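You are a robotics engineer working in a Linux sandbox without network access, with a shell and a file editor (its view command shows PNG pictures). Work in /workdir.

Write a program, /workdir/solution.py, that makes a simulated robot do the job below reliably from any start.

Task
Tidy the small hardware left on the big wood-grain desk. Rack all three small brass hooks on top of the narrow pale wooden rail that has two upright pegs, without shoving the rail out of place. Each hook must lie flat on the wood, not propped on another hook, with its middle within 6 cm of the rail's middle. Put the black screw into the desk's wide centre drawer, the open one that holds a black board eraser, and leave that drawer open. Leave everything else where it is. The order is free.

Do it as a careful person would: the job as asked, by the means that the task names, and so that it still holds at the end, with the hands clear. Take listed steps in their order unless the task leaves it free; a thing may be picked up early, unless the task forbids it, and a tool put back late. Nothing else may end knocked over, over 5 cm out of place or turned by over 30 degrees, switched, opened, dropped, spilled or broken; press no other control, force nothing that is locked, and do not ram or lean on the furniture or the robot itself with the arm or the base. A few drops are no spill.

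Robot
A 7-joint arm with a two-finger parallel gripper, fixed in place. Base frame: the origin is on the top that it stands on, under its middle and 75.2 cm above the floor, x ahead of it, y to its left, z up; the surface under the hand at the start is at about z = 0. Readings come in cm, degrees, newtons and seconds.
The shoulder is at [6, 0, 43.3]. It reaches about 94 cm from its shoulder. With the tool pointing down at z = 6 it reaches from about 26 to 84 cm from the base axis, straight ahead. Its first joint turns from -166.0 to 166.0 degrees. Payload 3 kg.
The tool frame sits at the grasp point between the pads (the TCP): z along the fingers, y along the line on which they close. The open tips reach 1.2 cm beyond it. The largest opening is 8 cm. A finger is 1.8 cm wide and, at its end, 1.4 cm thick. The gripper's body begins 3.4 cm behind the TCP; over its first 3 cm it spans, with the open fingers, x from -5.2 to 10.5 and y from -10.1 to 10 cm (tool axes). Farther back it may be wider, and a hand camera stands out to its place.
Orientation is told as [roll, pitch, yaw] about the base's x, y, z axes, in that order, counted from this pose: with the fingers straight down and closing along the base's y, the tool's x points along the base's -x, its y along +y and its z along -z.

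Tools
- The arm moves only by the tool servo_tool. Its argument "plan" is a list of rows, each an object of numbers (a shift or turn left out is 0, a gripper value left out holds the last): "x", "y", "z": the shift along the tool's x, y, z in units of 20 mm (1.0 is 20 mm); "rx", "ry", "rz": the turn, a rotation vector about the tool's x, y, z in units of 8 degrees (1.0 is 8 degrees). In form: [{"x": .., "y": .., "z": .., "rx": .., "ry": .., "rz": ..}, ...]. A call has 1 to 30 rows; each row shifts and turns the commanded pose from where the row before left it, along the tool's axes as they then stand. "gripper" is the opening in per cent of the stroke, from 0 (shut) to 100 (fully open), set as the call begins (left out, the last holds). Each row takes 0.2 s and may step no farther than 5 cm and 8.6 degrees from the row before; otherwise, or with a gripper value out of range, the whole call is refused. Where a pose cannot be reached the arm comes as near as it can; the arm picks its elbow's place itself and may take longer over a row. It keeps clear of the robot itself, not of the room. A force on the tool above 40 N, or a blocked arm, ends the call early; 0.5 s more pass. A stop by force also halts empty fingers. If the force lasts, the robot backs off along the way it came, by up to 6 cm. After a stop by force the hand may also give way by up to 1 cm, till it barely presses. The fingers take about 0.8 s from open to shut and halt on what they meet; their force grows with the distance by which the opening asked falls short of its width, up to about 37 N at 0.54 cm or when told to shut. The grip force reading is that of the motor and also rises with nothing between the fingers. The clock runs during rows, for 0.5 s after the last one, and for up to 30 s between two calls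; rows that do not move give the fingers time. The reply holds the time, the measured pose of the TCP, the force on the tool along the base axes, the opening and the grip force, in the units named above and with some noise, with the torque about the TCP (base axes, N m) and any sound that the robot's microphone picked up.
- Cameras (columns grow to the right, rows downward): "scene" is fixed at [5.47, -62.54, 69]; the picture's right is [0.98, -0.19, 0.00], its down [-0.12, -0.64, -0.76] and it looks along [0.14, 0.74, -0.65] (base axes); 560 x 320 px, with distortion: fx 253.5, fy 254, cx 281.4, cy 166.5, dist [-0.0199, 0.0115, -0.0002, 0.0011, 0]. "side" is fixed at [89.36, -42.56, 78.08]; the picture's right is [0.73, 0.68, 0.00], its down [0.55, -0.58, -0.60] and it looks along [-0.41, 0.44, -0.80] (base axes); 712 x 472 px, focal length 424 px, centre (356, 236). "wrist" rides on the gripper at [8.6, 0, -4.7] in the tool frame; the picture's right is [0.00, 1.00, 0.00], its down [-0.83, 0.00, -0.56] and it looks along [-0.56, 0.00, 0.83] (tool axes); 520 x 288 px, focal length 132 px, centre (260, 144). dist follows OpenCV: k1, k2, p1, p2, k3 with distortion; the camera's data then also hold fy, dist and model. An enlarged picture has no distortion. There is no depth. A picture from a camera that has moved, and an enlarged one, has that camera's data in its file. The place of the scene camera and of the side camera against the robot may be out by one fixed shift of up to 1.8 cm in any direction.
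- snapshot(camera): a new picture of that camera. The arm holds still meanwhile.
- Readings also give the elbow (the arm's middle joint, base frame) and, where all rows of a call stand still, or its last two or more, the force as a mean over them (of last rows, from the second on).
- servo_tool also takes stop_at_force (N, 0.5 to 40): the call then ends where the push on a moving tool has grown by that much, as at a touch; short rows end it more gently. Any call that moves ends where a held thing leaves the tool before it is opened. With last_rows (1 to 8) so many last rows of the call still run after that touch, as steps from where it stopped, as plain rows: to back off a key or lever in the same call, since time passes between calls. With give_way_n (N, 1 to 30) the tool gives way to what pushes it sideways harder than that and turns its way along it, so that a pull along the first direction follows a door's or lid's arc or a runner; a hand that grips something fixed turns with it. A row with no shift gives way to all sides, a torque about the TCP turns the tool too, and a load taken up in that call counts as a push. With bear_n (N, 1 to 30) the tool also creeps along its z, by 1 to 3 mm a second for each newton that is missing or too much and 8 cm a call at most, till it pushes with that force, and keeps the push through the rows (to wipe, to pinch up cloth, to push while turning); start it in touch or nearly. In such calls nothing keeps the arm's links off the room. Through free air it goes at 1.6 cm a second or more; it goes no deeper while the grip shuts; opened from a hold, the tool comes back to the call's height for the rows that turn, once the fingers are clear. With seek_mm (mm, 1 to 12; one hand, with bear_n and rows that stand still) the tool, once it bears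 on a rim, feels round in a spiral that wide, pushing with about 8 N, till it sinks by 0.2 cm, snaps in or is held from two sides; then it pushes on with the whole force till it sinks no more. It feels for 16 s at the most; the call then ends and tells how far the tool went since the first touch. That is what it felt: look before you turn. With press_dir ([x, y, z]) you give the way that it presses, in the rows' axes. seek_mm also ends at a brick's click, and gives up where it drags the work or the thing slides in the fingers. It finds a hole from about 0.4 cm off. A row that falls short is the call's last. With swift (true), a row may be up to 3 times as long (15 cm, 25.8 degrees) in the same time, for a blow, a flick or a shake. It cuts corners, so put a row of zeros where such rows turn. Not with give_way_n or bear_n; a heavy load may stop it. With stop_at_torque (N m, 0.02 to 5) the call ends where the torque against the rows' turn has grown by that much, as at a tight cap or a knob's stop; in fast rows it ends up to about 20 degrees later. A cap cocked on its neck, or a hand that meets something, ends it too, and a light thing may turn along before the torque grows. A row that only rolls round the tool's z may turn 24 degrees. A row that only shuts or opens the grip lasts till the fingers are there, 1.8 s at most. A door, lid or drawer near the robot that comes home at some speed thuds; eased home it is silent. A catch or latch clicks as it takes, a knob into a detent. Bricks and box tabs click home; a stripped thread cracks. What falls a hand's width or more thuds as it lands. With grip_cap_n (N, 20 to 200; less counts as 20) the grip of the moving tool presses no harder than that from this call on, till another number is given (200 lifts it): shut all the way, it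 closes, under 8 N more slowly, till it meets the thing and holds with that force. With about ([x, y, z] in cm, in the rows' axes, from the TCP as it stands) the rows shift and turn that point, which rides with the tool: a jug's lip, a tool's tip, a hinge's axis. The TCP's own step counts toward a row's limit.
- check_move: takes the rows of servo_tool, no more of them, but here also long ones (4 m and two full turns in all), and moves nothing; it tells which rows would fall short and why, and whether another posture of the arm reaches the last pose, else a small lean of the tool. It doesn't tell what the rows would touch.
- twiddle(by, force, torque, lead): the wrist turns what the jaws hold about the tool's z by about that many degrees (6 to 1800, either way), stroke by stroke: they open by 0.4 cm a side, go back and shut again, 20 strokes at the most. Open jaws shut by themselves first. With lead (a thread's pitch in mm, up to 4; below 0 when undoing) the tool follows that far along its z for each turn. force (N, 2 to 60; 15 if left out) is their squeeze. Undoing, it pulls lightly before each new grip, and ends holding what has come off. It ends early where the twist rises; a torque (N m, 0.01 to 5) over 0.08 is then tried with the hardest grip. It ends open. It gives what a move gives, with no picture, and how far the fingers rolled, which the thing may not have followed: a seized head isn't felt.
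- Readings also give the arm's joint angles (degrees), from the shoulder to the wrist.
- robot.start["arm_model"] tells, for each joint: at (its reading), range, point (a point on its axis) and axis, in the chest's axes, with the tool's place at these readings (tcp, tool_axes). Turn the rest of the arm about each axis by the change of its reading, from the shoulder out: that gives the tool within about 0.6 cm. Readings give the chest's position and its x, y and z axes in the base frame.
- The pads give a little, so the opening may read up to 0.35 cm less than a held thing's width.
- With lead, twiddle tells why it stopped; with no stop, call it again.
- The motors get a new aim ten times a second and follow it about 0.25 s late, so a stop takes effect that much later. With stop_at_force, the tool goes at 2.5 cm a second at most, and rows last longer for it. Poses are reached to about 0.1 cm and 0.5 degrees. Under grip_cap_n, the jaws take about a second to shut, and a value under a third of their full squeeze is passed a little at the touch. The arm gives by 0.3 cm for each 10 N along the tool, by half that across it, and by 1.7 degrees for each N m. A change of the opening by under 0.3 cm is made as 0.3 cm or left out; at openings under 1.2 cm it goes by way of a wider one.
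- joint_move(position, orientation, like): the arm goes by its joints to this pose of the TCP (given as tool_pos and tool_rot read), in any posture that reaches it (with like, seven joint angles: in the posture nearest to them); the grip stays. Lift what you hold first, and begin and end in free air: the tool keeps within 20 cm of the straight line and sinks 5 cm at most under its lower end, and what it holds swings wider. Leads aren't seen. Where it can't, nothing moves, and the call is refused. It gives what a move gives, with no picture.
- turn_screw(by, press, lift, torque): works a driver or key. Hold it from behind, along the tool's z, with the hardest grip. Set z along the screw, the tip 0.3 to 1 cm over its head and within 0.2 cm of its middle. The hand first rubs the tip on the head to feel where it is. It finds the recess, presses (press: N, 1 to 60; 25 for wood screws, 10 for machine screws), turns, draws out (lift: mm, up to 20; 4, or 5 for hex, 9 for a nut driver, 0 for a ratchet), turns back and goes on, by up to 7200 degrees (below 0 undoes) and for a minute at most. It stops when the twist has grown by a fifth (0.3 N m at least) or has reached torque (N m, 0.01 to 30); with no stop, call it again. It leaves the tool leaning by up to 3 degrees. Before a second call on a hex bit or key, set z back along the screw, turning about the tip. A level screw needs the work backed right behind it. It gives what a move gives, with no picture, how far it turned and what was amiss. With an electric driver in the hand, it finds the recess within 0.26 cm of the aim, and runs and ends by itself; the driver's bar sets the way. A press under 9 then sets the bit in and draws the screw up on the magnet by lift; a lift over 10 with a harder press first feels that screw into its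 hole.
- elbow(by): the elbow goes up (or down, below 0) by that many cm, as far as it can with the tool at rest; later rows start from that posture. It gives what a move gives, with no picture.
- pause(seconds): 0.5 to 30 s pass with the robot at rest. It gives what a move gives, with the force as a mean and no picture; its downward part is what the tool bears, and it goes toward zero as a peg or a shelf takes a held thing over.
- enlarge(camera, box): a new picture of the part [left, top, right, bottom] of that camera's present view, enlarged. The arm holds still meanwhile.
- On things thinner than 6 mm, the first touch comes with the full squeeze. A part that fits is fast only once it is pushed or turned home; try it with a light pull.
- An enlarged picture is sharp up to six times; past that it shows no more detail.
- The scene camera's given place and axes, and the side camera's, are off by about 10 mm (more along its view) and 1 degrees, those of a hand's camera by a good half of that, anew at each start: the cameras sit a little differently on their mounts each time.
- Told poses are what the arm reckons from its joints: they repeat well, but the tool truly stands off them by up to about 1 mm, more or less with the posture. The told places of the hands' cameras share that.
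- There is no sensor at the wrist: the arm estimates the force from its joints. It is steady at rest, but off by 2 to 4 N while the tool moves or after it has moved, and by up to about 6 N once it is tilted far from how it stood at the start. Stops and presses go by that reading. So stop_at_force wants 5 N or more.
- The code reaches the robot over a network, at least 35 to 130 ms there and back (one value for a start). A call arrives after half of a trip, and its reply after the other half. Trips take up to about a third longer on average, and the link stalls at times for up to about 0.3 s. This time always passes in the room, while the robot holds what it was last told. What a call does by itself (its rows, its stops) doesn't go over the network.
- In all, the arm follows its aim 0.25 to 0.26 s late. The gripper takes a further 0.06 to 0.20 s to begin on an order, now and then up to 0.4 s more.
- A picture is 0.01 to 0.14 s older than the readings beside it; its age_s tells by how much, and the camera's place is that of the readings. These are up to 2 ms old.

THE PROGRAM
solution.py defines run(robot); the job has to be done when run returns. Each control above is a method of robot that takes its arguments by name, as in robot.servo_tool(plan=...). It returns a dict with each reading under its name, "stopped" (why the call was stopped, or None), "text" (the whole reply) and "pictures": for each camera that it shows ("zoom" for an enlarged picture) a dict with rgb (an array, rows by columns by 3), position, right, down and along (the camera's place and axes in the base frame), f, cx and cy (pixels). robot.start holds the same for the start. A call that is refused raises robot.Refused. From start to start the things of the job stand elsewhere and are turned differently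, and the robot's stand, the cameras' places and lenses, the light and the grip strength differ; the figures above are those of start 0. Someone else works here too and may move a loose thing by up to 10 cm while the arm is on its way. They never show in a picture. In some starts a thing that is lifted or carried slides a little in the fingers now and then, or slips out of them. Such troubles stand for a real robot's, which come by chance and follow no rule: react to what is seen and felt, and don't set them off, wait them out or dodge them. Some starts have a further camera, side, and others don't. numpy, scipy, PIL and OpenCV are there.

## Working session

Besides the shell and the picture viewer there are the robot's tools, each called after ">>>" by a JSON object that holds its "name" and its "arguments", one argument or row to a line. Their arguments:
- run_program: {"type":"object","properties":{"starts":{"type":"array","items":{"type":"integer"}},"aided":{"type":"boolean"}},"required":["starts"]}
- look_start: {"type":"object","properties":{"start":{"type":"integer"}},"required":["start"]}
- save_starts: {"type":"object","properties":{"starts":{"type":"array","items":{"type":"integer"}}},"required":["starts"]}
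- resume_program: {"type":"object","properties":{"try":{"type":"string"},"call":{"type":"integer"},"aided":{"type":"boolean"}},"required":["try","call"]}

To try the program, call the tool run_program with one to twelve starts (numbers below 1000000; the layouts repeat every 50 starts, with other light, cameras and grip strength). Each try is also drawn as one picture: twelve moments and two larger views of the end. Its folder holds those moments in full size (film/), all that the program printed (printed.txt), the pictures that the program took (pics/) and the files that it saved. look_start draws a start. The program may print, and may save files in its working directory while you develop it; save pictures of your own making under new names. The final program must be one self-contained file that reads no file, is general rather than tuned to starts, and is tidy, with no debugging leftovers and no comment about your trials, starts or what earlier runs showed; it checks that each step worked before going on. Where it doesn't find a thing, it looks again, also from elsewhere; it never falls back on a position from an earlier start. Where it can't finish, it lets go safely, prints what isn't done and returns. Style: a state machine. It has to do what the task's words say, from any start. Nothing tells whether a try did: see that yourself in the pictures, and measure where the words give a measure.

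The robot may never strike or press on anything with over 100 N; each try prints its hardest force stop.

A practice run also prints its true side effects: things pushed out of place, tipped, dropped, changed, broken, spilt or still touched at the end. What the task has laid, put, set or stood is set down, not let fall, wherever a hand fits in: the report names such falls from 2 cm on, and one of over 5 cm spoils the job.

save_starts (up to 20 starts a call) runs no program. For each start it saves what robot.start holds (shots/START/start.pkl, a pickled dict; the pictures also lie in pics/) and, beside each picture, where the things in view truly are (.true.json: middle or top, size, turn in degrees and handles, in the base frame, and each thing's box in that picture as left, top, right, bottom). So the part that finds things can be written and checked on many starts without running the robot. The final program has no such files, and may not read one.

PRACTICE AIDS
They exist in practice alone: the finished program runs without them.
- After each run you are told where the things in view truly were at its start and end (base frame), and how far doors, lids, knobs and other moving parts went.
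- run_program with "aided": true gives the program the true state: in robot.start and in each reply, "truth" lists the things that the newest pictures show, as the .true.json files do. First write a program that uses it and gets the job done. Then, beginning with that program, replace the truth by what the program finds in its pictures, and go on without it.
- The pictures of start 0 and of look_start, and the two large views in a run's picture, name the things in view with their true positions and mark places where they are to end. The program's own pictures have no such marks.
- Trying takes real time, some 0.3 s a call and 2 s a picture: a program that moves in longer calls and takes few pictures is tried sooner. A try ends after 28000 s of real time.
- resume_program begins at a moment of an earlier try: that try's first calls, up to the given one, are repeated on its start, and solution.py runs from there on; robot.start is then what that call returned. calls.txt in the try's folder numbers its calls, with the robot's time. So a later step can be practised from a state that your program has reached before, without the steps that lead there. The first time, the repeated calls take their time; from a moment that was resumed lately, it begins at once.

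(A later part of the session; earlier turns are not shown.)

View /workdir/view/scene_a.png

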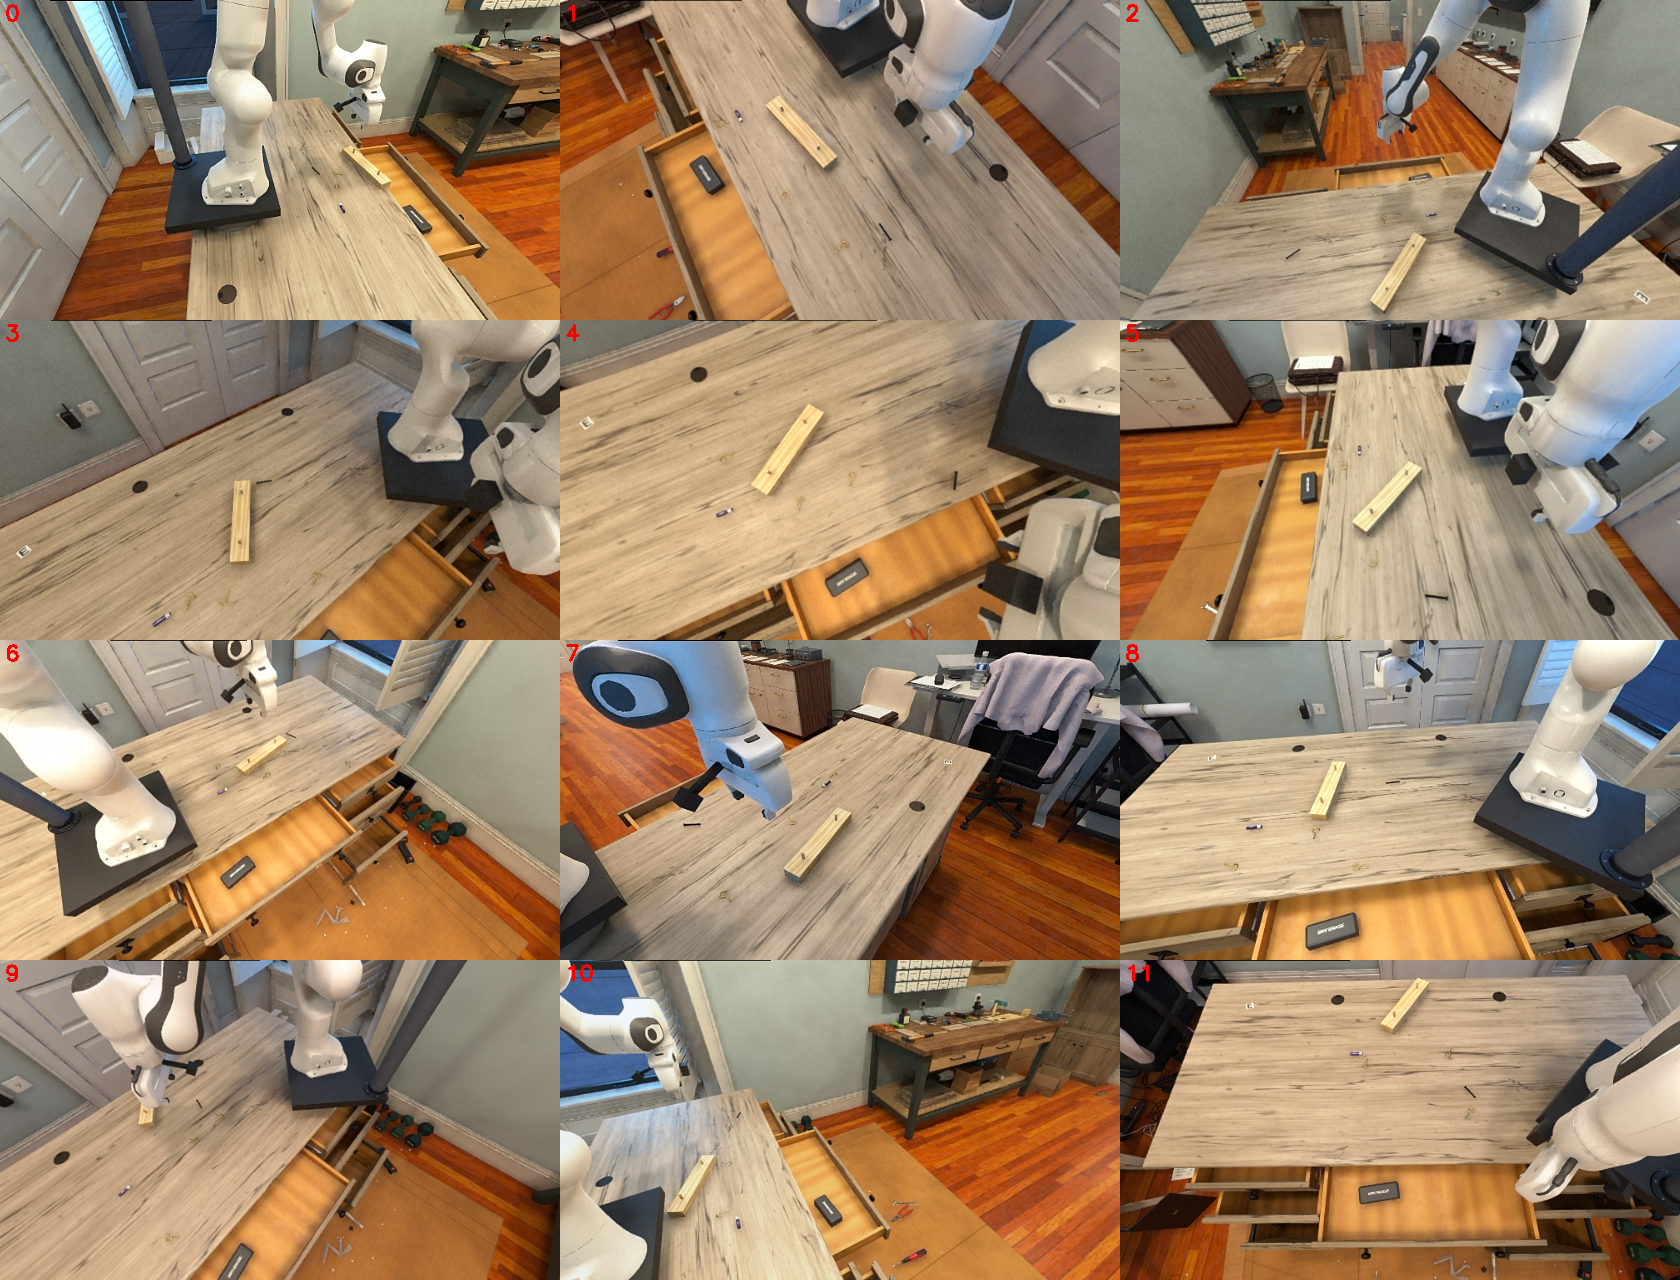

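View /workdir/view/side_a.png

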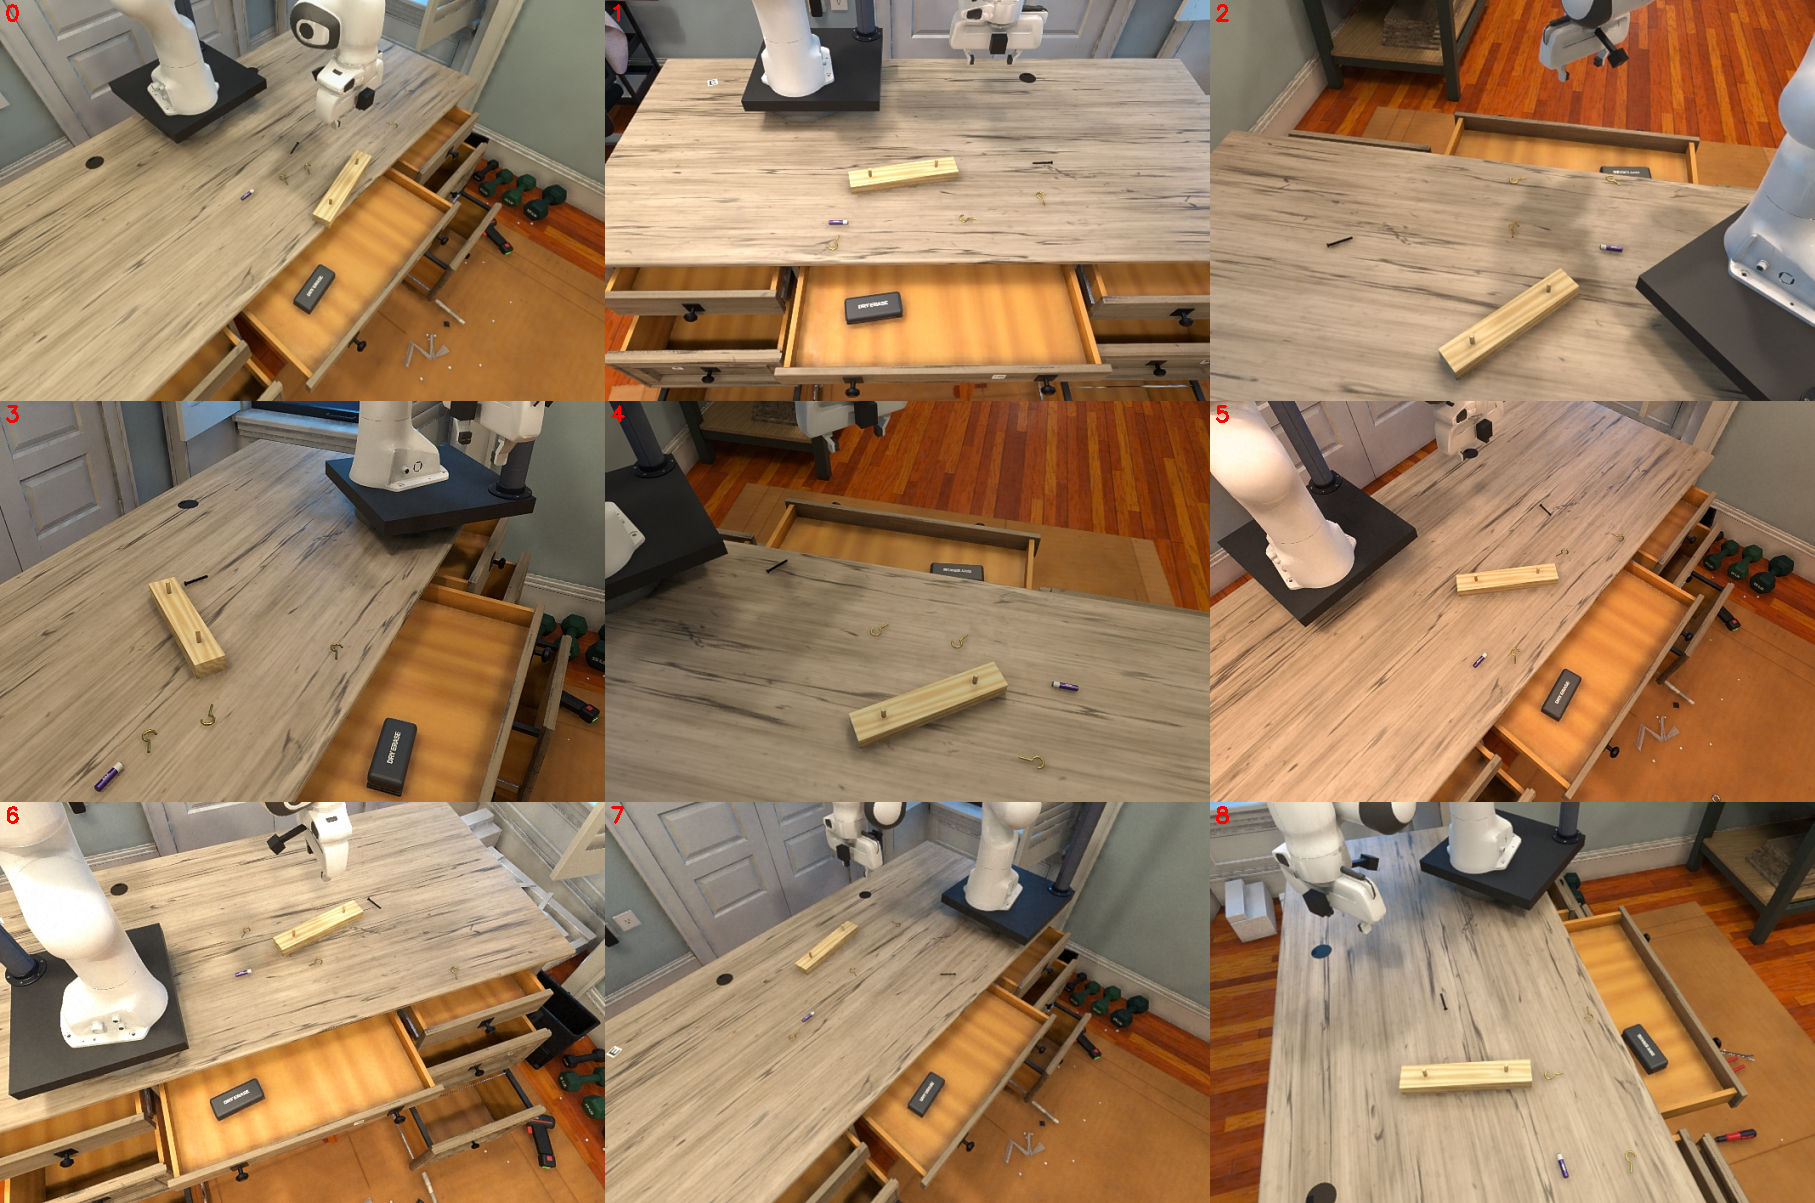

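View /workdir/view/wrist_a.png

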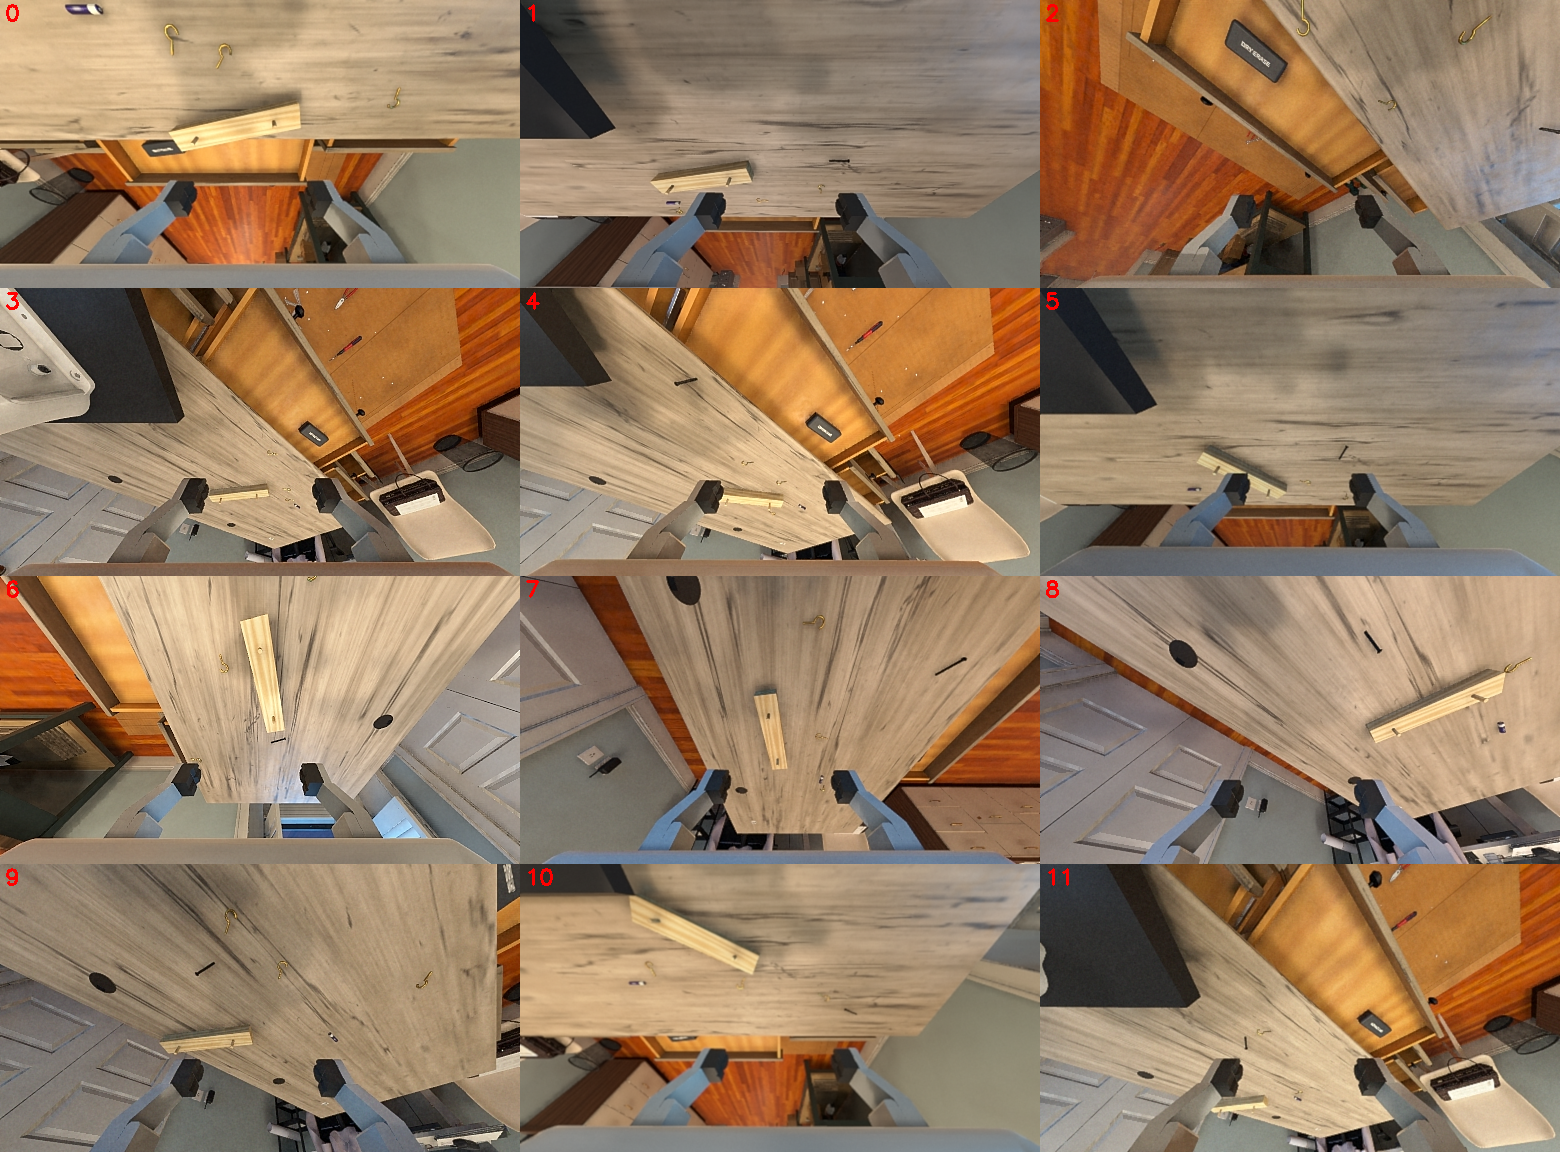

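```bash
cd /workdir; cat > solution.py <<'E'
import numpy as np, pickle, time, cv2
from scipy.spatial.transform import Rotation as Rot
R0=np.diag([-1.,1,-1])
def run(robot):
    log=[]
    def show(tag,r):
        print('==',tag,r['text'],r['stopped'],{k:(p['rgb'].shape,p['f'],p['cx'],p['cy']) for k,p in r.get('pictures',{}).items()},[k for k in r])
        log.append((tag,r))
    tr=robot.start['truth']
    print(tr)
    show('servo',robot.servo_tool(plan=[{'z':-1.0}]*2))
    show('snap',robot.snapshot(camera='wrist'))
    show('enl',robot.enlarge(camera='wrist',box=[130,0,390,144]))
    show('enl',robot.enlarge(camera='wrist',box=[150,0,250,100]))
    show('enl',robot.enlarge(camera='scene',box=[280,120,400,240]))
    try:
        show('check',robot.check_move(plan=[{'x':-20.0},{'z':10}]))
    except Exception as e: print('E',e)
    hooks=[t for t in tr if t['name']=='cup hook']
    h=hooks[0]['centre']
    show('jm',robot.joint_move(position=[h[0]+8.6,h[1],8],orientation=[0,0,0]))
    show('snap',robot.snapshot(camera='wrist'))
    show('enl',robot.enlarge(camera='wrist',box=[210,0,310,100]))
    show('jm',robot.joint_move(position=[h[0],h[1],5],orientation=[0,0,0]))
    show('snap',robot.snapshot(camera='wrist'))
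    show('enl',robot.enlarge(camera='wrist',box=[180,90,340,250]))
    show('jm',robot.joint_move(position=[35.1+8.6,12.6,8],orientation=[0,0,0]))
    show('enl',robot.enlarge(camera='wrist',box=[210,0,310,100]))
    show('jm',robot.joint_move(position=[50,0,50],orientation=[0,-20,0]))
    show('snap',robot.snapshot(camera='wrist'))
    show('enl',robot.enlarge(camera='wrist',box=[130,0,390,200]))
    show('servo',robot.servo_tool(plan=[{}]*2,gripper=0))
    show('enl',robot.enlarge(camera='wrist',box=[180,150,340,288]))
    pickle.dump(log,open('log.pkl','wb'))
E
```

```text
(no output)
```

>>> {"name": "run_program", "arguments": {
  "starts": [0],
  "aided": true
}}

```text
start 0: the program ran to its end; ended at 10 s after 19 calls; force stops 0; side effects: none; picture: runs/003_start0/film.png
truly, at the start (base frame, cm): cup hook middle [41.3, 1.8, 0.2], turned 161.0 degrees; dowel rail middle [55.7, 10.2, 1.5], turned 103.0 degrees; cup hook middle [43.5, 9.3, 0.2], turned 141.0 degrees; cup hook middle [50.5, 41.6, 0.2], turned 11.0 degrees; cabinet screw middle [35.1, 12.6, 0.5], turned -72.0 degrees; center drawer top [65.0, 0.0, -8.7], turned 90.0 degrees; right rail dowel middle [53.9, 18.0, 3.6], slid to 0.0 (shut 0.0, open 1.2); left rail dowel middle [57.5, 2.4, 3.6], slid to 0.0 (shut 0.0, open 1.2); AAA battery middle [38.0, -8.9, 0.5], turned 90.0 degrees; center drawer middle [62.7, 0.0, -8.2], slid to 24.0 (shut 0.0, open 30.0); board eraser middle [67.0, -14.0, -7.2], turned 98.0 degrees
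truly, at the end (base frame, cm): cup hook middle [41.3, 1.8, 0.2], turned 161.0 degrees; dowel rail middle [55.7, 10.2, 1.5], turned 103.0 degrees; cup hook middle [43.5, 9.3, 0.2], turned 141.0 degrees; cup hook middle [50.5, 41.6, 0.2], turned 11.0 degrees; cabinet screw middle [35.1, 12.6, 0.5], turned -72.0 degrees; center drawer top [65.0, 0.0, -8.7], turned 90.0 degrees
truly, parts that move: right rail dowel slides from 0 (shut) to 12 (open) mm: 0 at the start, 0 to 0 on the way, 0 at the end; left rail dowel slides from 0 (shut) to 12 (open) mm: 0 at the start, 0 to 0 on the way, 0 at the end; center drawer slides from 0 (shut) to 300 (open) mm: 240 at the start, 240 to 240 on the way, 240 at the end; right top drawer slides from 0 (shut) to 380 (open) mm: 98 at the start, 98 to 98 on the way, 98 at the end
m clock: 5.5
tool_pos: [43.69, 12.66, 7.95]
tool_rot: [0.0, 0.0, 0.0]
wrist_force: [1.4, 0.4, -1.6]
moment: [-0.08, -0.03, 0.24]
grip_width: 8.0
finger_force: 0.1
joint angles: [20.9, 28.8, -0.2, 150.7, 9.3, 0.5, 11.4]
elbow: [27.0, 8.0, 66.99]
chest position: [0.01, -0.01, 43.32]
chest axes: [[1.0, 0.0001, 0.0], [-0.0001, 1.0, 0.0], [0.0, 0.0, 1.0]] None {} ['stopped', 'text', 'clock', 'tool_pos', 'tool_rot', 'wrist_force', 'moment', 'grip_width', 'finger_force', 'joint angles', 'elbow', 'chest position', 'chest axes', 'truth', 'pictures']
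== enl 2.88 times; it has an f, cx and cy of its own None {'zoom': ((288, 520, 3), 380.8, 260.0, 414.7)} ['stopped', 'text', '2.88 times; it has an f, cx and cy of its own', 'truth', 'pictures']
== jm clock: 8.1
tool_pos: [49.95, 0.02, 50.04]
tool_rot: [0.3, -20.1, 0.0]
wrist_force: [2.7, 0.3, -2.4]
moment: [-0.01, 0.14, 0.16]
grip_width: 8.0
finger_force: 0.1
joint angles: [-8.0, -32.5, 7.2, 146.1, 6.3, 46.2, -4.8]
elbow: [-3.78, 2.39, 74.39]
chest position: [-0.0, -0.01, 43.32]
chest axes: [[1.0, 0.0, 0.0], [0.0, 1.0, 0.0], [0.0, 0.0, 1.0]] None {} ['stopped', 'text', 'clock', 'tool_pos', 'tool_rot', 'wrist_force', 'moment', 'grip_width', 'finger_force', 'joint angles', 'elbow', 'chest position', 'chest axes', 'truth', 'pictures']
== snap taken None {'wrist': ((288, 520, 3), 132.2, 260.0, 144.0)} ['stopped', 'text', 'taken', 'truth', 'pictures']
== enl 1.44 times; it has an f, cx and cy of its own None {'zoom': ((288, 520, 3), 190.4, 260.0, 207.4)} ['stopped', 'text', '1.44 times; it has an f, cx and cy of its own', 'truth', 'pictures']
== servo clock: 10.0
tool_pos: [49.96, -0.02, 50.03]
tool_rot: [0.1, -20.1, 0.0]
wrist_force: [0.9, 0.2, -1.1]
mean force: [1.31, 0.26, -1.46]
moment: [0.08, -0.01, 0.1]
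grip_width: 0.0
finger_force: 20.2
joint angles: [-8.0, -32.5, 7.3, 146.0, 6.2, 46.3, -4.7]
elbow: [-3.78, 2.39, 74.39]
joints allow a turn about the tool's z of: [160.0, -250.0]
chest position: [0.01, -0.01, 43.32]
chest axes: [[1.0, 0.0, 0.0], [0.0, 1.0, 0.0], [0.0, 0.0, 1.0]] None {} ['stopped', 'text', 'clock', 'tool_pos', 'tool_rot', 'wrist_force', 'mean force', 'moment', 'grip_width', 'finger_force', 'joint angles', 'elbow', "joints allow a turn about the tool's z of", 'chest position', 'chest axes', 'truth', 'pictures']
== enl 2.09 times; it has an f, cx and cy of its own None {'zoom': ((288, 520, 3), 275.9, 260.0, -12.5)} ['stopped', 'text', '2.09 times; it has an f, cx and cy of its own', 'truth', 'pictures']
```

```bash
cd /workdir; ls -R runs/003_start0 | head -60; cat runs/003_start0/calls.txt; grep -v -E "^(moment|chest|elbow|finger_force|wrist_force)" runs/003_start0/printed.txt | cut -c1-260 | head -60
```

```text
runs/003_start0:
calls.txt
film
film.png
log.pkl
pics
printed.txt
solution.py

runs/003_start0/film:
00_0s.png
01_0s.png
02_0s.png
03_6s.png
04_6s.png
05_6s.png
06_6s.png
07_6s.png
08_6s.png
09_10s.png
10_10s.png
11_10s.png

runs/003_start0/pics:
000_scene.json
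000_scene.png
000_side.json
000_side.png
000_wrist.json
000_wrist.png
002_wrist.json
002_wrist.png
003_zoom.json
003_zoom.png
004_zoom.json
004_zoom.png
005_zoom.json
005_zoom.png
008_wrist.json
008_wrist.png
009_zoom.json
009_zoom.png
011_wrist.json
011_wrist.png
012_zoom.json
012_zoom.png
015_zoom.json
015_zoom.png
017_wrist.json
017_wrist.png
018_zoom.json
018_zoom.png
020_zoom.json
020_zoom.png
1 1.0 s servo_tool
2 1.1 s snapshot
3 1.1 s enlarge
4 1.2 s enlarge
5 1.3 s enlarge
6 1.4 s check_move
7 2.9 s joint_move
8 2.9 s snapshot
9 3.0 s enlarge
10 4.1 s joint_move
11 4.2 s snapshot
12 4.2 s enlarge
13 5.5 s joint_move
14 5.6 s enlarge
15 8.1 s joint_move
16 8.2 s snapshot
17 8.3 s enlarge
18 10.0 s servo_tool
19 10.1 s enlarge
[{'name': 'cup hook', 'centre': [41.3, 1.8, 0.2], 'size': [4.1, 2.3, 0.6], 'yaw': 161.0, 'tilt': 0, 'foot_top_z': [-0.1, 0.5]}, {'name': 'dowel rail', 'centre': [55.7, 10.2, 1.5], 'size': [26.0, 5.0, 3.0], 'yaw': 103.0, 'tilt': 0, 'foot_top_z': [0.0, 3.0]}, {'
== servo clock: 1.0
tool_pos: [51.1, 14.73, 25.22]
tool_rot: [0.0, -0.1, 0.1]
grip_width: 8.0
joint angles: [18.2, 5.4, -0.1, 142.4, 0.0, 32.2, 18.0]
joints allow a turn about the tool's z of: [100.0, -230.0]
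== snap taken None {'wrist': ((288, 520, 3), 132.2, 260.0, 144.0)} ['stopped', 'text', 'taken', 'truth', 'pictures']
== enl 2.00 times; it has an f, cx and cy of its own None {'zoom': ((288, 520, 3), 264.4, 260.0, 288.0)} ['stopped', 'text', '2.00 times; it has an f, cx and cy of its own', 'truth', 'pictures']
== enl 2.88 times; it has an f, cx and cy of its own None {'zoom': ((288, 520, 3), 380.8, 432.8, 414.7)} ['stopped', 'text', '2.88 times; it has an f, cx and cy of its own', 'truth', 'pictures']
== enl 2.65 times; it has an f, cx and cy of its own None {'zoom': ((318, 560, 3), 670.6, 124.4, 123.1)} ['stopped', 'text', '2.65 times; it has an f, cx and cy of its own', 'truth', 'pictures']
== check would fall short: row 1, 2 (row 1: the arm is stretched; short by 5.8 cm and 0.0 degrees; no clear posture reaches the last pose from here) None {} ['stopped', 'text', 'would fall short', 'truth', 'pictures']
== jm clock: 2.9
tool_pos: [49.87, 1.75, 8.0]
tool_rot: [0.2, -0.1, 0.0]
grip_width: 8.0
joint angles: [5.9, 31.0, -1.6, 143.6, 10.4, 5.4, -5.8]
== snap taken None {'wrist': ((288, 520, 3), 132.2, 260.0, 144.0)} ['stopped', 'text', 'taken', 'truth', 'pictures']
== enl 2.88 times; it has an f, cx and cy of its own None {'zoom': ((288, 520, 3), 380.8, 260.0, 414.7)} ['stopped', 'text', '2.88 times; it has an f, cx and cy of its own', 'truth', 'pictures']
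== jm clock: 4.1
tool_pos: [41.25, 1.8, 5.01]
tool_rot: [0.1, -0.1, 0.0]
grip_width: 8.0
joint angles: [1.9, 34.0, 3.4, 155.1, 11.3, -9.4, -6.5]
== snap taken None {'wrist': ((288, 520, 3), 132.2, 260.0, 144.0)} ['stopped', 'text', 'taken', 'truth', 'pictures']
== enl 1.80 times; it has an f, cx and cy of its own None {'zoom': ((288, 520, 3), 238.0, 260.0, 97.2)} ['stopped', 'text', '1.80 times; it has an f, cx and cy of its own', 'truth', 'pictures']
== jm clock: 5.5
tool_pos: [43.69, 12.66, 7.95]
tool_rot: [0.0, 0.0, 0.0]
grip_width: 8.0
joint angles: [20.9, 28.8, -0.2, 150.7, 9.3, 0.5, 11.4]
== enl 2.88 times; it has an f, cx and cy of its own None {'zoom': ((288, 520, 3), 380.8, 260.0, 414.7)} ['stopped', 'text', '2.88 times; it has an f, cx and cy of its own', 'truth', 'pictures']
== jm clock: 8.1
tool_pos: [49.95, 0.02, 50.04]
tool_rot: [0.3, -20.1, 0.0]
grip_width: 8.0
joint angles: [-8.0, -32.5, 7.2, 146.1, 6.3, 46.2, -4.8]
== snap taken None {'wrist': ((288, 520, 3), 132.2, 260.0, 144.0)} ['stopped', 'text', 'taken', 'truth', 'pictures']
== enl 1.44 times; it has an f, cx and cy of its own None {'zoom': ((288, 520, 3), 190.4, 260.0, 207.4)} ['stopped', 'text', '1.44 times; it has an f, cx and cy of its own', 'truth', 'pictures']
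== servo clock: 10.0
tool_pos: [49.96, -0.02, 50.03]
tool_rot: [0.1, -20.1, 0.0]
mean force: [1.31, 0.26, -1.46]
grip_width: 0.0
joint angles: [-8.0, -32.5, 7.3, 146.0, 6.2, 46.3, -4.7]
joints allow a turn about the tool's z of: [160.0, -250.0]
== enl 2.09 times; it has an f, cx and cy of its own None {'zoom': ((288, 520, 3), 275.9, 260.0, -12.5)} ['stopped', 'text', '2.09 times; it has an f, cx and cy of its own', 'truth', 'pictures']
```

```bash
cd /workdir; python3 -c "
import cv2,numpy as np
n=['009_zoom','011_wrist','012_zoom','015_zoom','017_wrist','018_zoom','020_zoom','004_zoom','003_zoom']
ims=[cv2.imread(f'runs/003_start0/pics/{k}.png') for k in n]
cv2.imwrite('view/a.png',np.vstack([np.hstack(ims[i:i+3]) for i in range(0,9,3)]))
"
```

```text
(no output)
```

View /workdir/view/a.png

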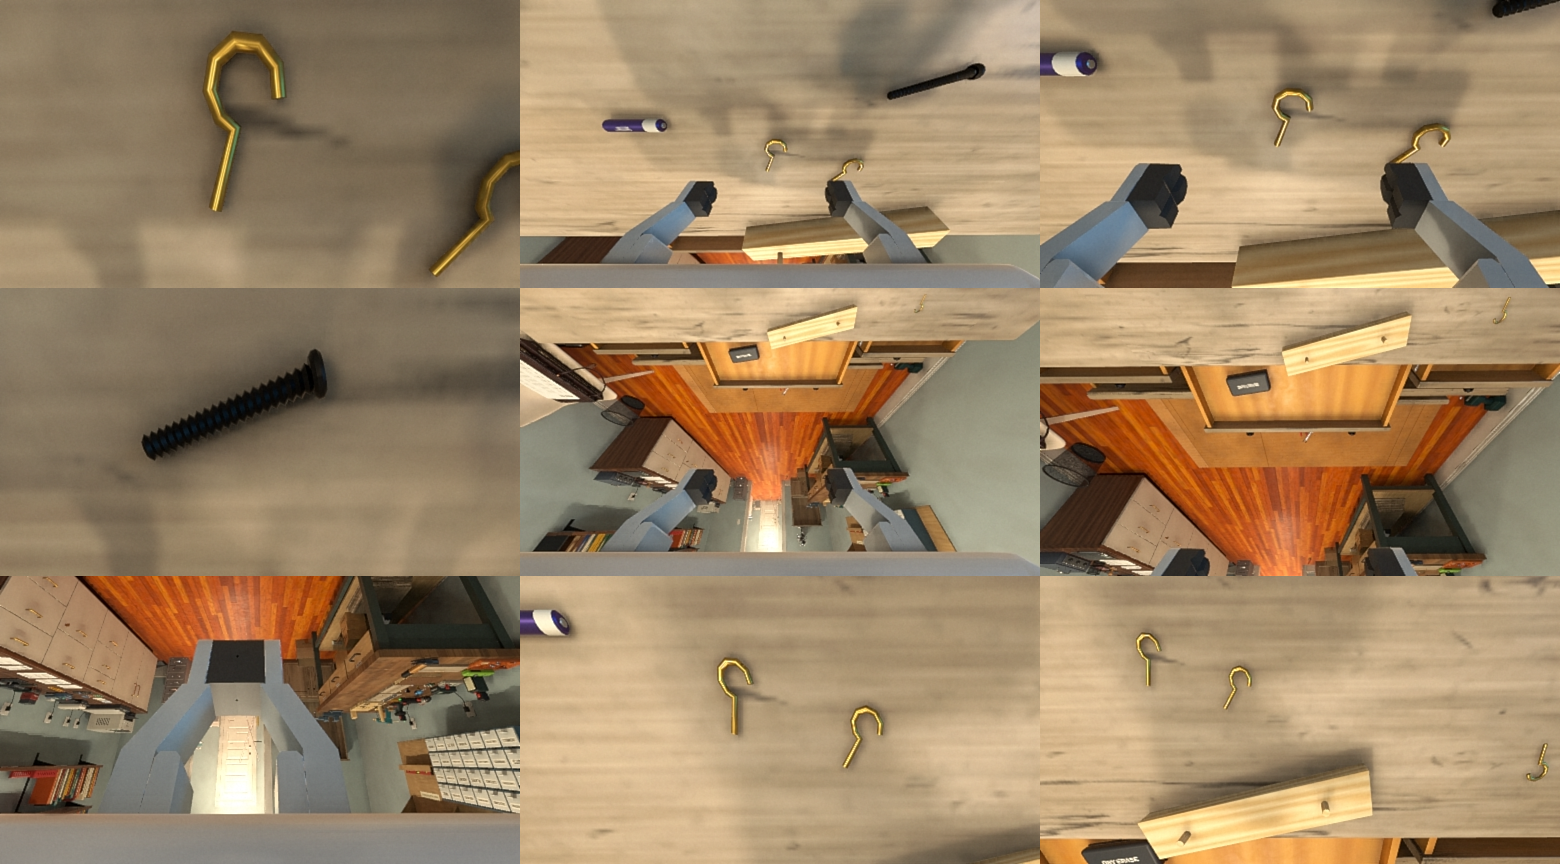

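View /workdir/runs/003_start0/film.png

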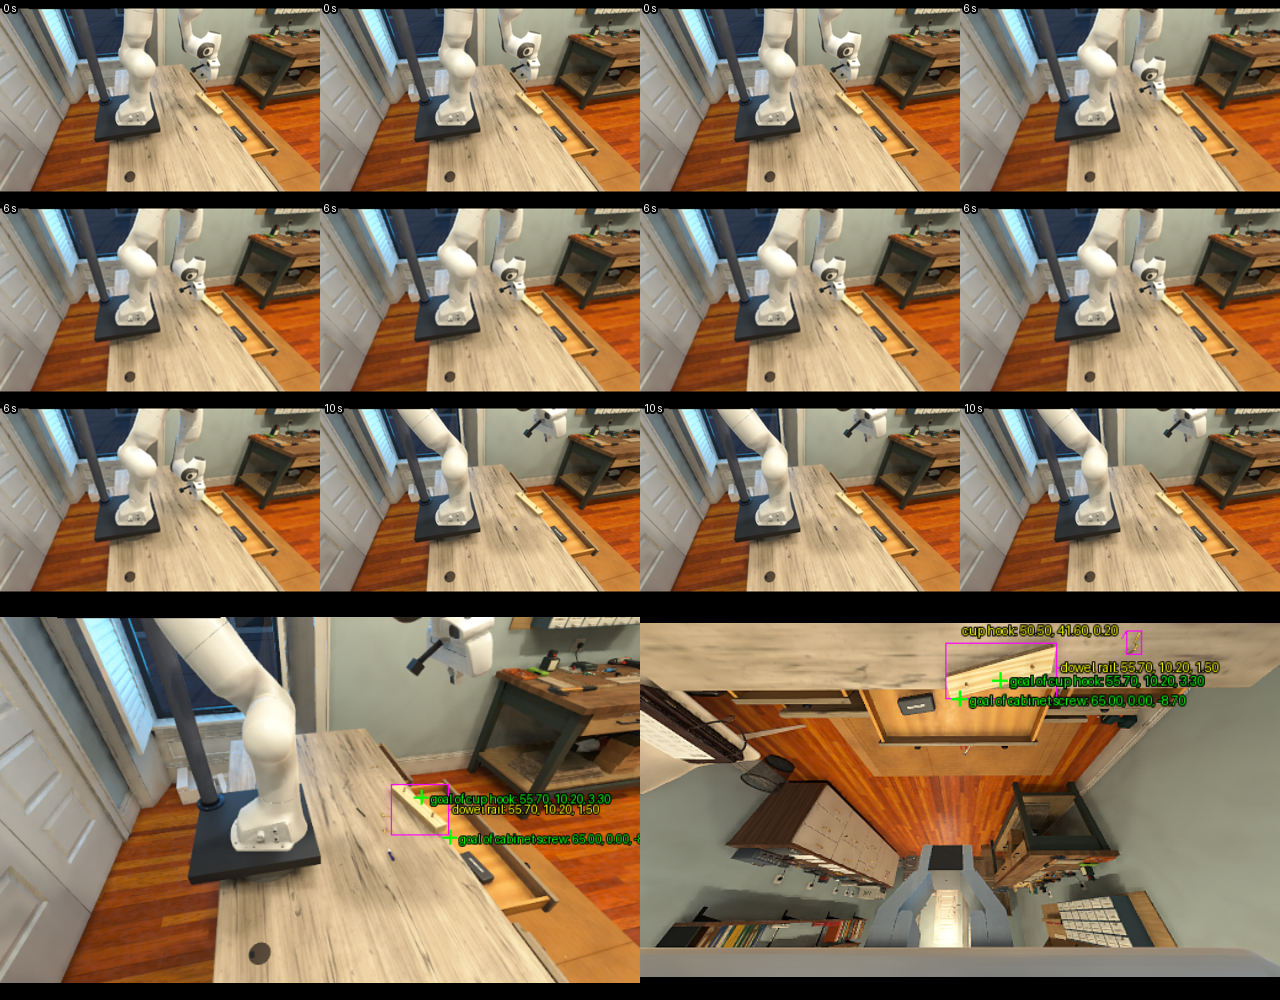

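```bash
cd /workdir; cat > reach.py <<'E'
import json,pickle,glob,os,sys,numpy as np
rows=[]
for s in range(40):
    d=pickle.load(open(f'shots/{s}/start.pkl','rb'))
    seen={}
    for c in ['wrist','scene','side']:
        for x in json.load(open(f'shots/{s}/pics/000_{c}.true.json'))['things']:
            p=x.get('top',x.get('centre'))
            seen[(x['name'],tuple(p))]=x
    json.dump(list(seen.values()),open(f'shots/{s}/all.json','w'))
    m=d['arm_model']
    out=[]
    for (n,p),x in seen.items():
        if n in('cup hook','cabinet screw','dowel rail') or 'top' in x:
            r=np.hypot(p[0]-6,p[1]); az=np.degrees(np.arctan2(p[1],p[0]-6))
            out.append(f"{n.split()[-1]}:{r:.0f}/{az:.0f}/{(x['yaw']-az+90)%180-90:.0f}")
    print(s,m['point'][0],' '.join(out))
E
python3 reach.py
```

```text
0 [6.0, 0.0, 0.0] hook:35/3/-22 rail:51/12/-89 hook:39/14/-53 hook:61/43/-32 screw:32/23/85 drawer:59/0/-90
1 [6.0, 0.0, 0.0] hook:46/16/-39 rail:38/47/54 hook:57/48/37 hook:68/62/-57 screw:66/72/19 drawer:64/33/57
2 [6.0, 0.0, 0.0] hook:34/3/0 rail:44/66/27 hook:45/38/-79 hook:50/22/50 screw:78/48/33 drawer:47/4/41
3 [6.0, 0.0, 0.0] hook:79/43/41 rail:58/32/69 hook:71/47/22 hook:52/59/9 screw:48/19/2 drawer:52/73/-28
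4 [6.0, 0.0, 0.0] hook:84/33/7 rail:66/35/44 hook:68/47/54 hook:53/48/48 screw:31/71/31 drawer:56/71/-26
5 [6.0, 0.0, 0.0] hook:50/17/-71 rail:44/41/7 hook:60/50/21 hook:77/52/-49 screw:61/66/-80 drawer:66/27/63
6 [6.0, 0.0, 0.0] hook:36/35/13 rail:51/16/-3 hook:44/5/3 hook:78/-8/78 screw:70/15/-82 drawer:35/-35/35
7 [6.0, 0.0, 0.0] hook:78/-7/5 rail:57/-31/39 hook:32/-44/-44 screw:31/14/-61 drawer:55/27/-27
8 [6.0, 0.0, 0.0] hook:85/51/-29 rail:63/31/-88 hook:65/46/82 hook:54/60/-30 screw:43/22/26 drawer:52/73/-28
9 [6.0, 0.0, 0.0] hook:76/51/-52 rail:66/6/-87 hook:53/30/-40 hook:41/24/-50 screw:47/13/-74 drawer:61/68/-23
10 [6.0, 0.0, 0.0] hook:25/25/-25 rail:32/61/3 hook:44/52/-88 hook:67/62/0 screw:78/62/3 drawer:56/16/74
11 [6.0, 0.0, 0.0] hook:71/33/-87 rail:68/10/-87 hook:45/21/87 hook:37/51/43 screw:36/39/-48 drawer:56/71/-26
12 [6.0, 0.0, 0.0] hook:42/18/-45 rail:40/62/32 hook:44/41/-89 hook:54/78/19 screw:61/72/68 drawer:77/46/44
13 [6.0, 0.0, 0.0] hook:52/24/81 rail:46/52/-53 hook:55/32/-68 hook:55/75/13 screw:74/70/-6 drawer:66/27/63
14 [6.0, 0.0, 0.0] hook:60/-48/59 rail:51/-63/-11 hook:47/-50/5 hook:30/-49/-55 screw:30/-96/20 drawer:53/-28/-17
15 [6.0, 0.0, 0.0] hook:73/24/80 rail:33/8/-14 hook:40/19/24 hook:46/70/75 screw:44/87/-15 drawer:73/62/-62
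16 [6.0, 0.0, 0.0] hook:76/56/-58 rail:60/18/-78 hook:62/47/30 hook:54/56/-87 screw:49/64/-48 drawer:56/71/-26
17 [6.0, 0.0, 0.0] hook:72/-0/-82 rail:53/-6/83 hook:38/-13/10 hook:24/32/-76 screw:21/16/12 drawer:53/22/-22
18 [6.0, 0.0, 0.0] hook:58/5/25 rail:39/16/-7 hook:40/-4/13 hook:38/-26/25 screw:24/-16/27 drawer:53/22/-22
19 [6.0, 0.0, 0.0] hook:83/8/12 rail:62/-14/-51 hook:52/4/-69 hook:33/-9/-54 screw:44/-12/-85 drawer:55/27/-27
20 [6.0, 0.0, 0.0] hook:60/28/-21 rail:53/39/-4 hook:52/51/23 hook:45/66/-1 screw:31/41/-61 drawer:52/73/-28
21 [6.0, 0.0, 0.0] hook:78/39/-73 rail:66/20/-63 hook:64/12/-46 hook:38/-4/59 screw:57/4/6 drawer:56/71/-26
22 [6.0, 0.0, 0.0] hook:46/6/64 rail:35/-11/-89 hook:42/0/0 hook:21/-31/12 screw:28/-43/59 drawer:58/20/-20
23 [6.0, 0.0, 0.0] hook:46/47/68 rail:39/89/-89 hook:51/58/30 hook:66/66/31 screw:83/79/87 drawer:56/46/44
24 [6.0, 0.0, 0.0] hook:58/14/25 rail:51/-20/88 hook:43/1/14 hook:28/-24/-40 screw:23/-43/-38 drawer:60/25/-25
25 [6.0, 0.0, 0.0] hook:79/-1/43 rail:62/-17/85 hook:64/-1/52 hook:38/0/-38 screw:41/14/51 drawer:48/24/-24
26 [6.0, 0.0, 0.0] hook:73/46/-76 rail:58/26/16 hook:60/43/40 hook:35/23/51 screw:51/42/1 drawer:56/71/-26
27 [6.0, 0.0, 0.0] hook:61/51/-9 rail:73/19/-51 hook:51/35/15 hook:34/23/-77 screw:21/-29/34 drawer:52/73/-28
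28 [6.0, 0.0, 0.0] hook:70/-3/-59 rail:51/-0/2 hook:51/13/-44 hook:33/45/-33 screw:38/-13/-56 drawer:73/29/-29
29 [6.0, 0.0, 0.0] hook:74/58/58 rail:50/43/51 hook:48/64/-42 hook:36/72/-17 screw:22/32/5 drawer:56/71/-26
30 [6.0, 0.0, 0.0] hook:86/-8/-6 rail:62/-11/-30 hook:58/4/-62 hook:44/1/-79 screw:46/-23/64 drawer:51/30/-30
31 [6.0, 0.0, 0.0] hook:81/23/-28 rail:47/8/48 hook:50/34/-89 hook:31/41/27 screw:41/79/22 drawer:58/60/-60
32 [6.0, 0.0, 0.0] hook:81/55/15 rail:79/22/-13 hook:67/48/-65 hook:45/55/-62 screw:66/42/10 drawer:56/71/-26
33 [6.0, 0.0, 0.0] hook:32/-8/-11 rail:50/57/18 hook:52/42/10 hook:75/37/33 screw:85/19/-27 drawer:76/-8/53
34 [6.0, 0.0, 0.0] hook:73/33/31 rail:57/27/-20 hook:56/15/39 hook:42/63/-47 screw:56/59/2 drawer:77/46/-46
35 [6.0, 0.0, 0.0] hook:76/39/-26 rail:57/39/-51 hook:60/56/-54 hook:32/46/-15 screw:37/20/-66 drawer:61/68/-23
36 [6.0, 0.0, 0.0] hook:42/18/-73 rail:47/79/-87 hook:36/57/-19 hook:76/63/-62 screw:69/48/4 drawer:62/19/71
37 [6.0, 0.0, 0.0] hook:83/46/-66 rail:56/47/-2 hook:63/60/75 hook:35/51/-27 screw:57/59/38 drawer:61/68/-23
38 [6.0, 0.0, 0.0] hook:33/-38/21 rail:22/2/-23 hook:39/1/64 hook:50/34/36 screw:53/44/-63 drawer:62/-19/-71
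39 [6.0, 0.0, 0.0] hook:68/55/-7 rail:45/44/70 hook:44/67/69 hook:33/82/37 screw:29/67/9 drawer:54/78/-33
```

```bash
cd /workdir; cat > geo.py <<'E'
import numpy as np, pickle, cv2
def proj(p,X):
    X=np.atleast_2d(X)-p['position']
    x=X@p['right'];y=X@p['down'];z=X@p['along']
    x=x/z;y=y/z
    if 'dist' in p:
        k1,k2,p1,p2,k3=p['dist'];r=x*x+y*y;g=1+k1*r+k2*r*r+k3*r**3
        x,y=x*g+2*p1*x*y+p2*(r+2*x*x),y*g+p1*(r+2*y*y)+2*p2*x*y
    return np.c_[p['f']*x+p['cx']-.5,p.get('fy',p['f'])*y+p['cy']-.5]
def ortho(p,z,x0,x1,y0,y1,res):
    xs=np.arange(x0,x1,res);ys=np.arange(y1,y0,-res)
    X,Y=np.meshgrid(xs,ys)
    P=np.c_[X.ravel(),Y.ravel(),np.full(X.size,z)]
    uv=proj(p,P).astype(np.float32)
    uv[((P-p['position'])@p['along'])<=1]=-10
    return cv2.remap(p['rgb'],uv[:,0].reshape(X.shape),uv[:,1].reshape(X.shape),cv2.INTER_CUBIC)[:,:,::-1].copy()
def start(s): return pickle.load(open(f'shots/{s}/start.pkl','rb'))
def grid(ims,cols):
    h=max(i.shape[0] for i in ims);w=max(i.shape[1] for i in ims)
    ims=[cv2.copyMakeBorder(i,0,h-i.shape[0]+2,0,w-i.shape[1]+2,cv2.BORDER_CONSTANT) for i in ims]
    while len(ims)%cols: ims.append(np.zeros_like(ims[0]))
    return np.vstack([np.hstack(ims[i:i+cols]) for i in range(0,len(ims),cols)])
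E
python3 -c "
from geo import *
ims=[]
for s,c in [(1,'side'),(2,'side'),(3,'side'),(6,'side'),(8,'side'),(0,'scene'),(3,'wrist'),(11,'wrist')]:
    im=ortho(start(s)['pictures'][c],10,-40,40,-40,40,0.2)
    for v in range(-40,41,10):
        k=int((v+40)/0.2)
        cv2.line(im,(k,0),(k,400),(0,255,0) if v else (0,0,255),1);cv2.line(im,(0,k),(400,k),(0,255,0) if v else (0,0,255),1)
    ims.append(im)
cv2.imwrite('view/a.png',grid(ims,4))
"
```

```text
(no output)
```

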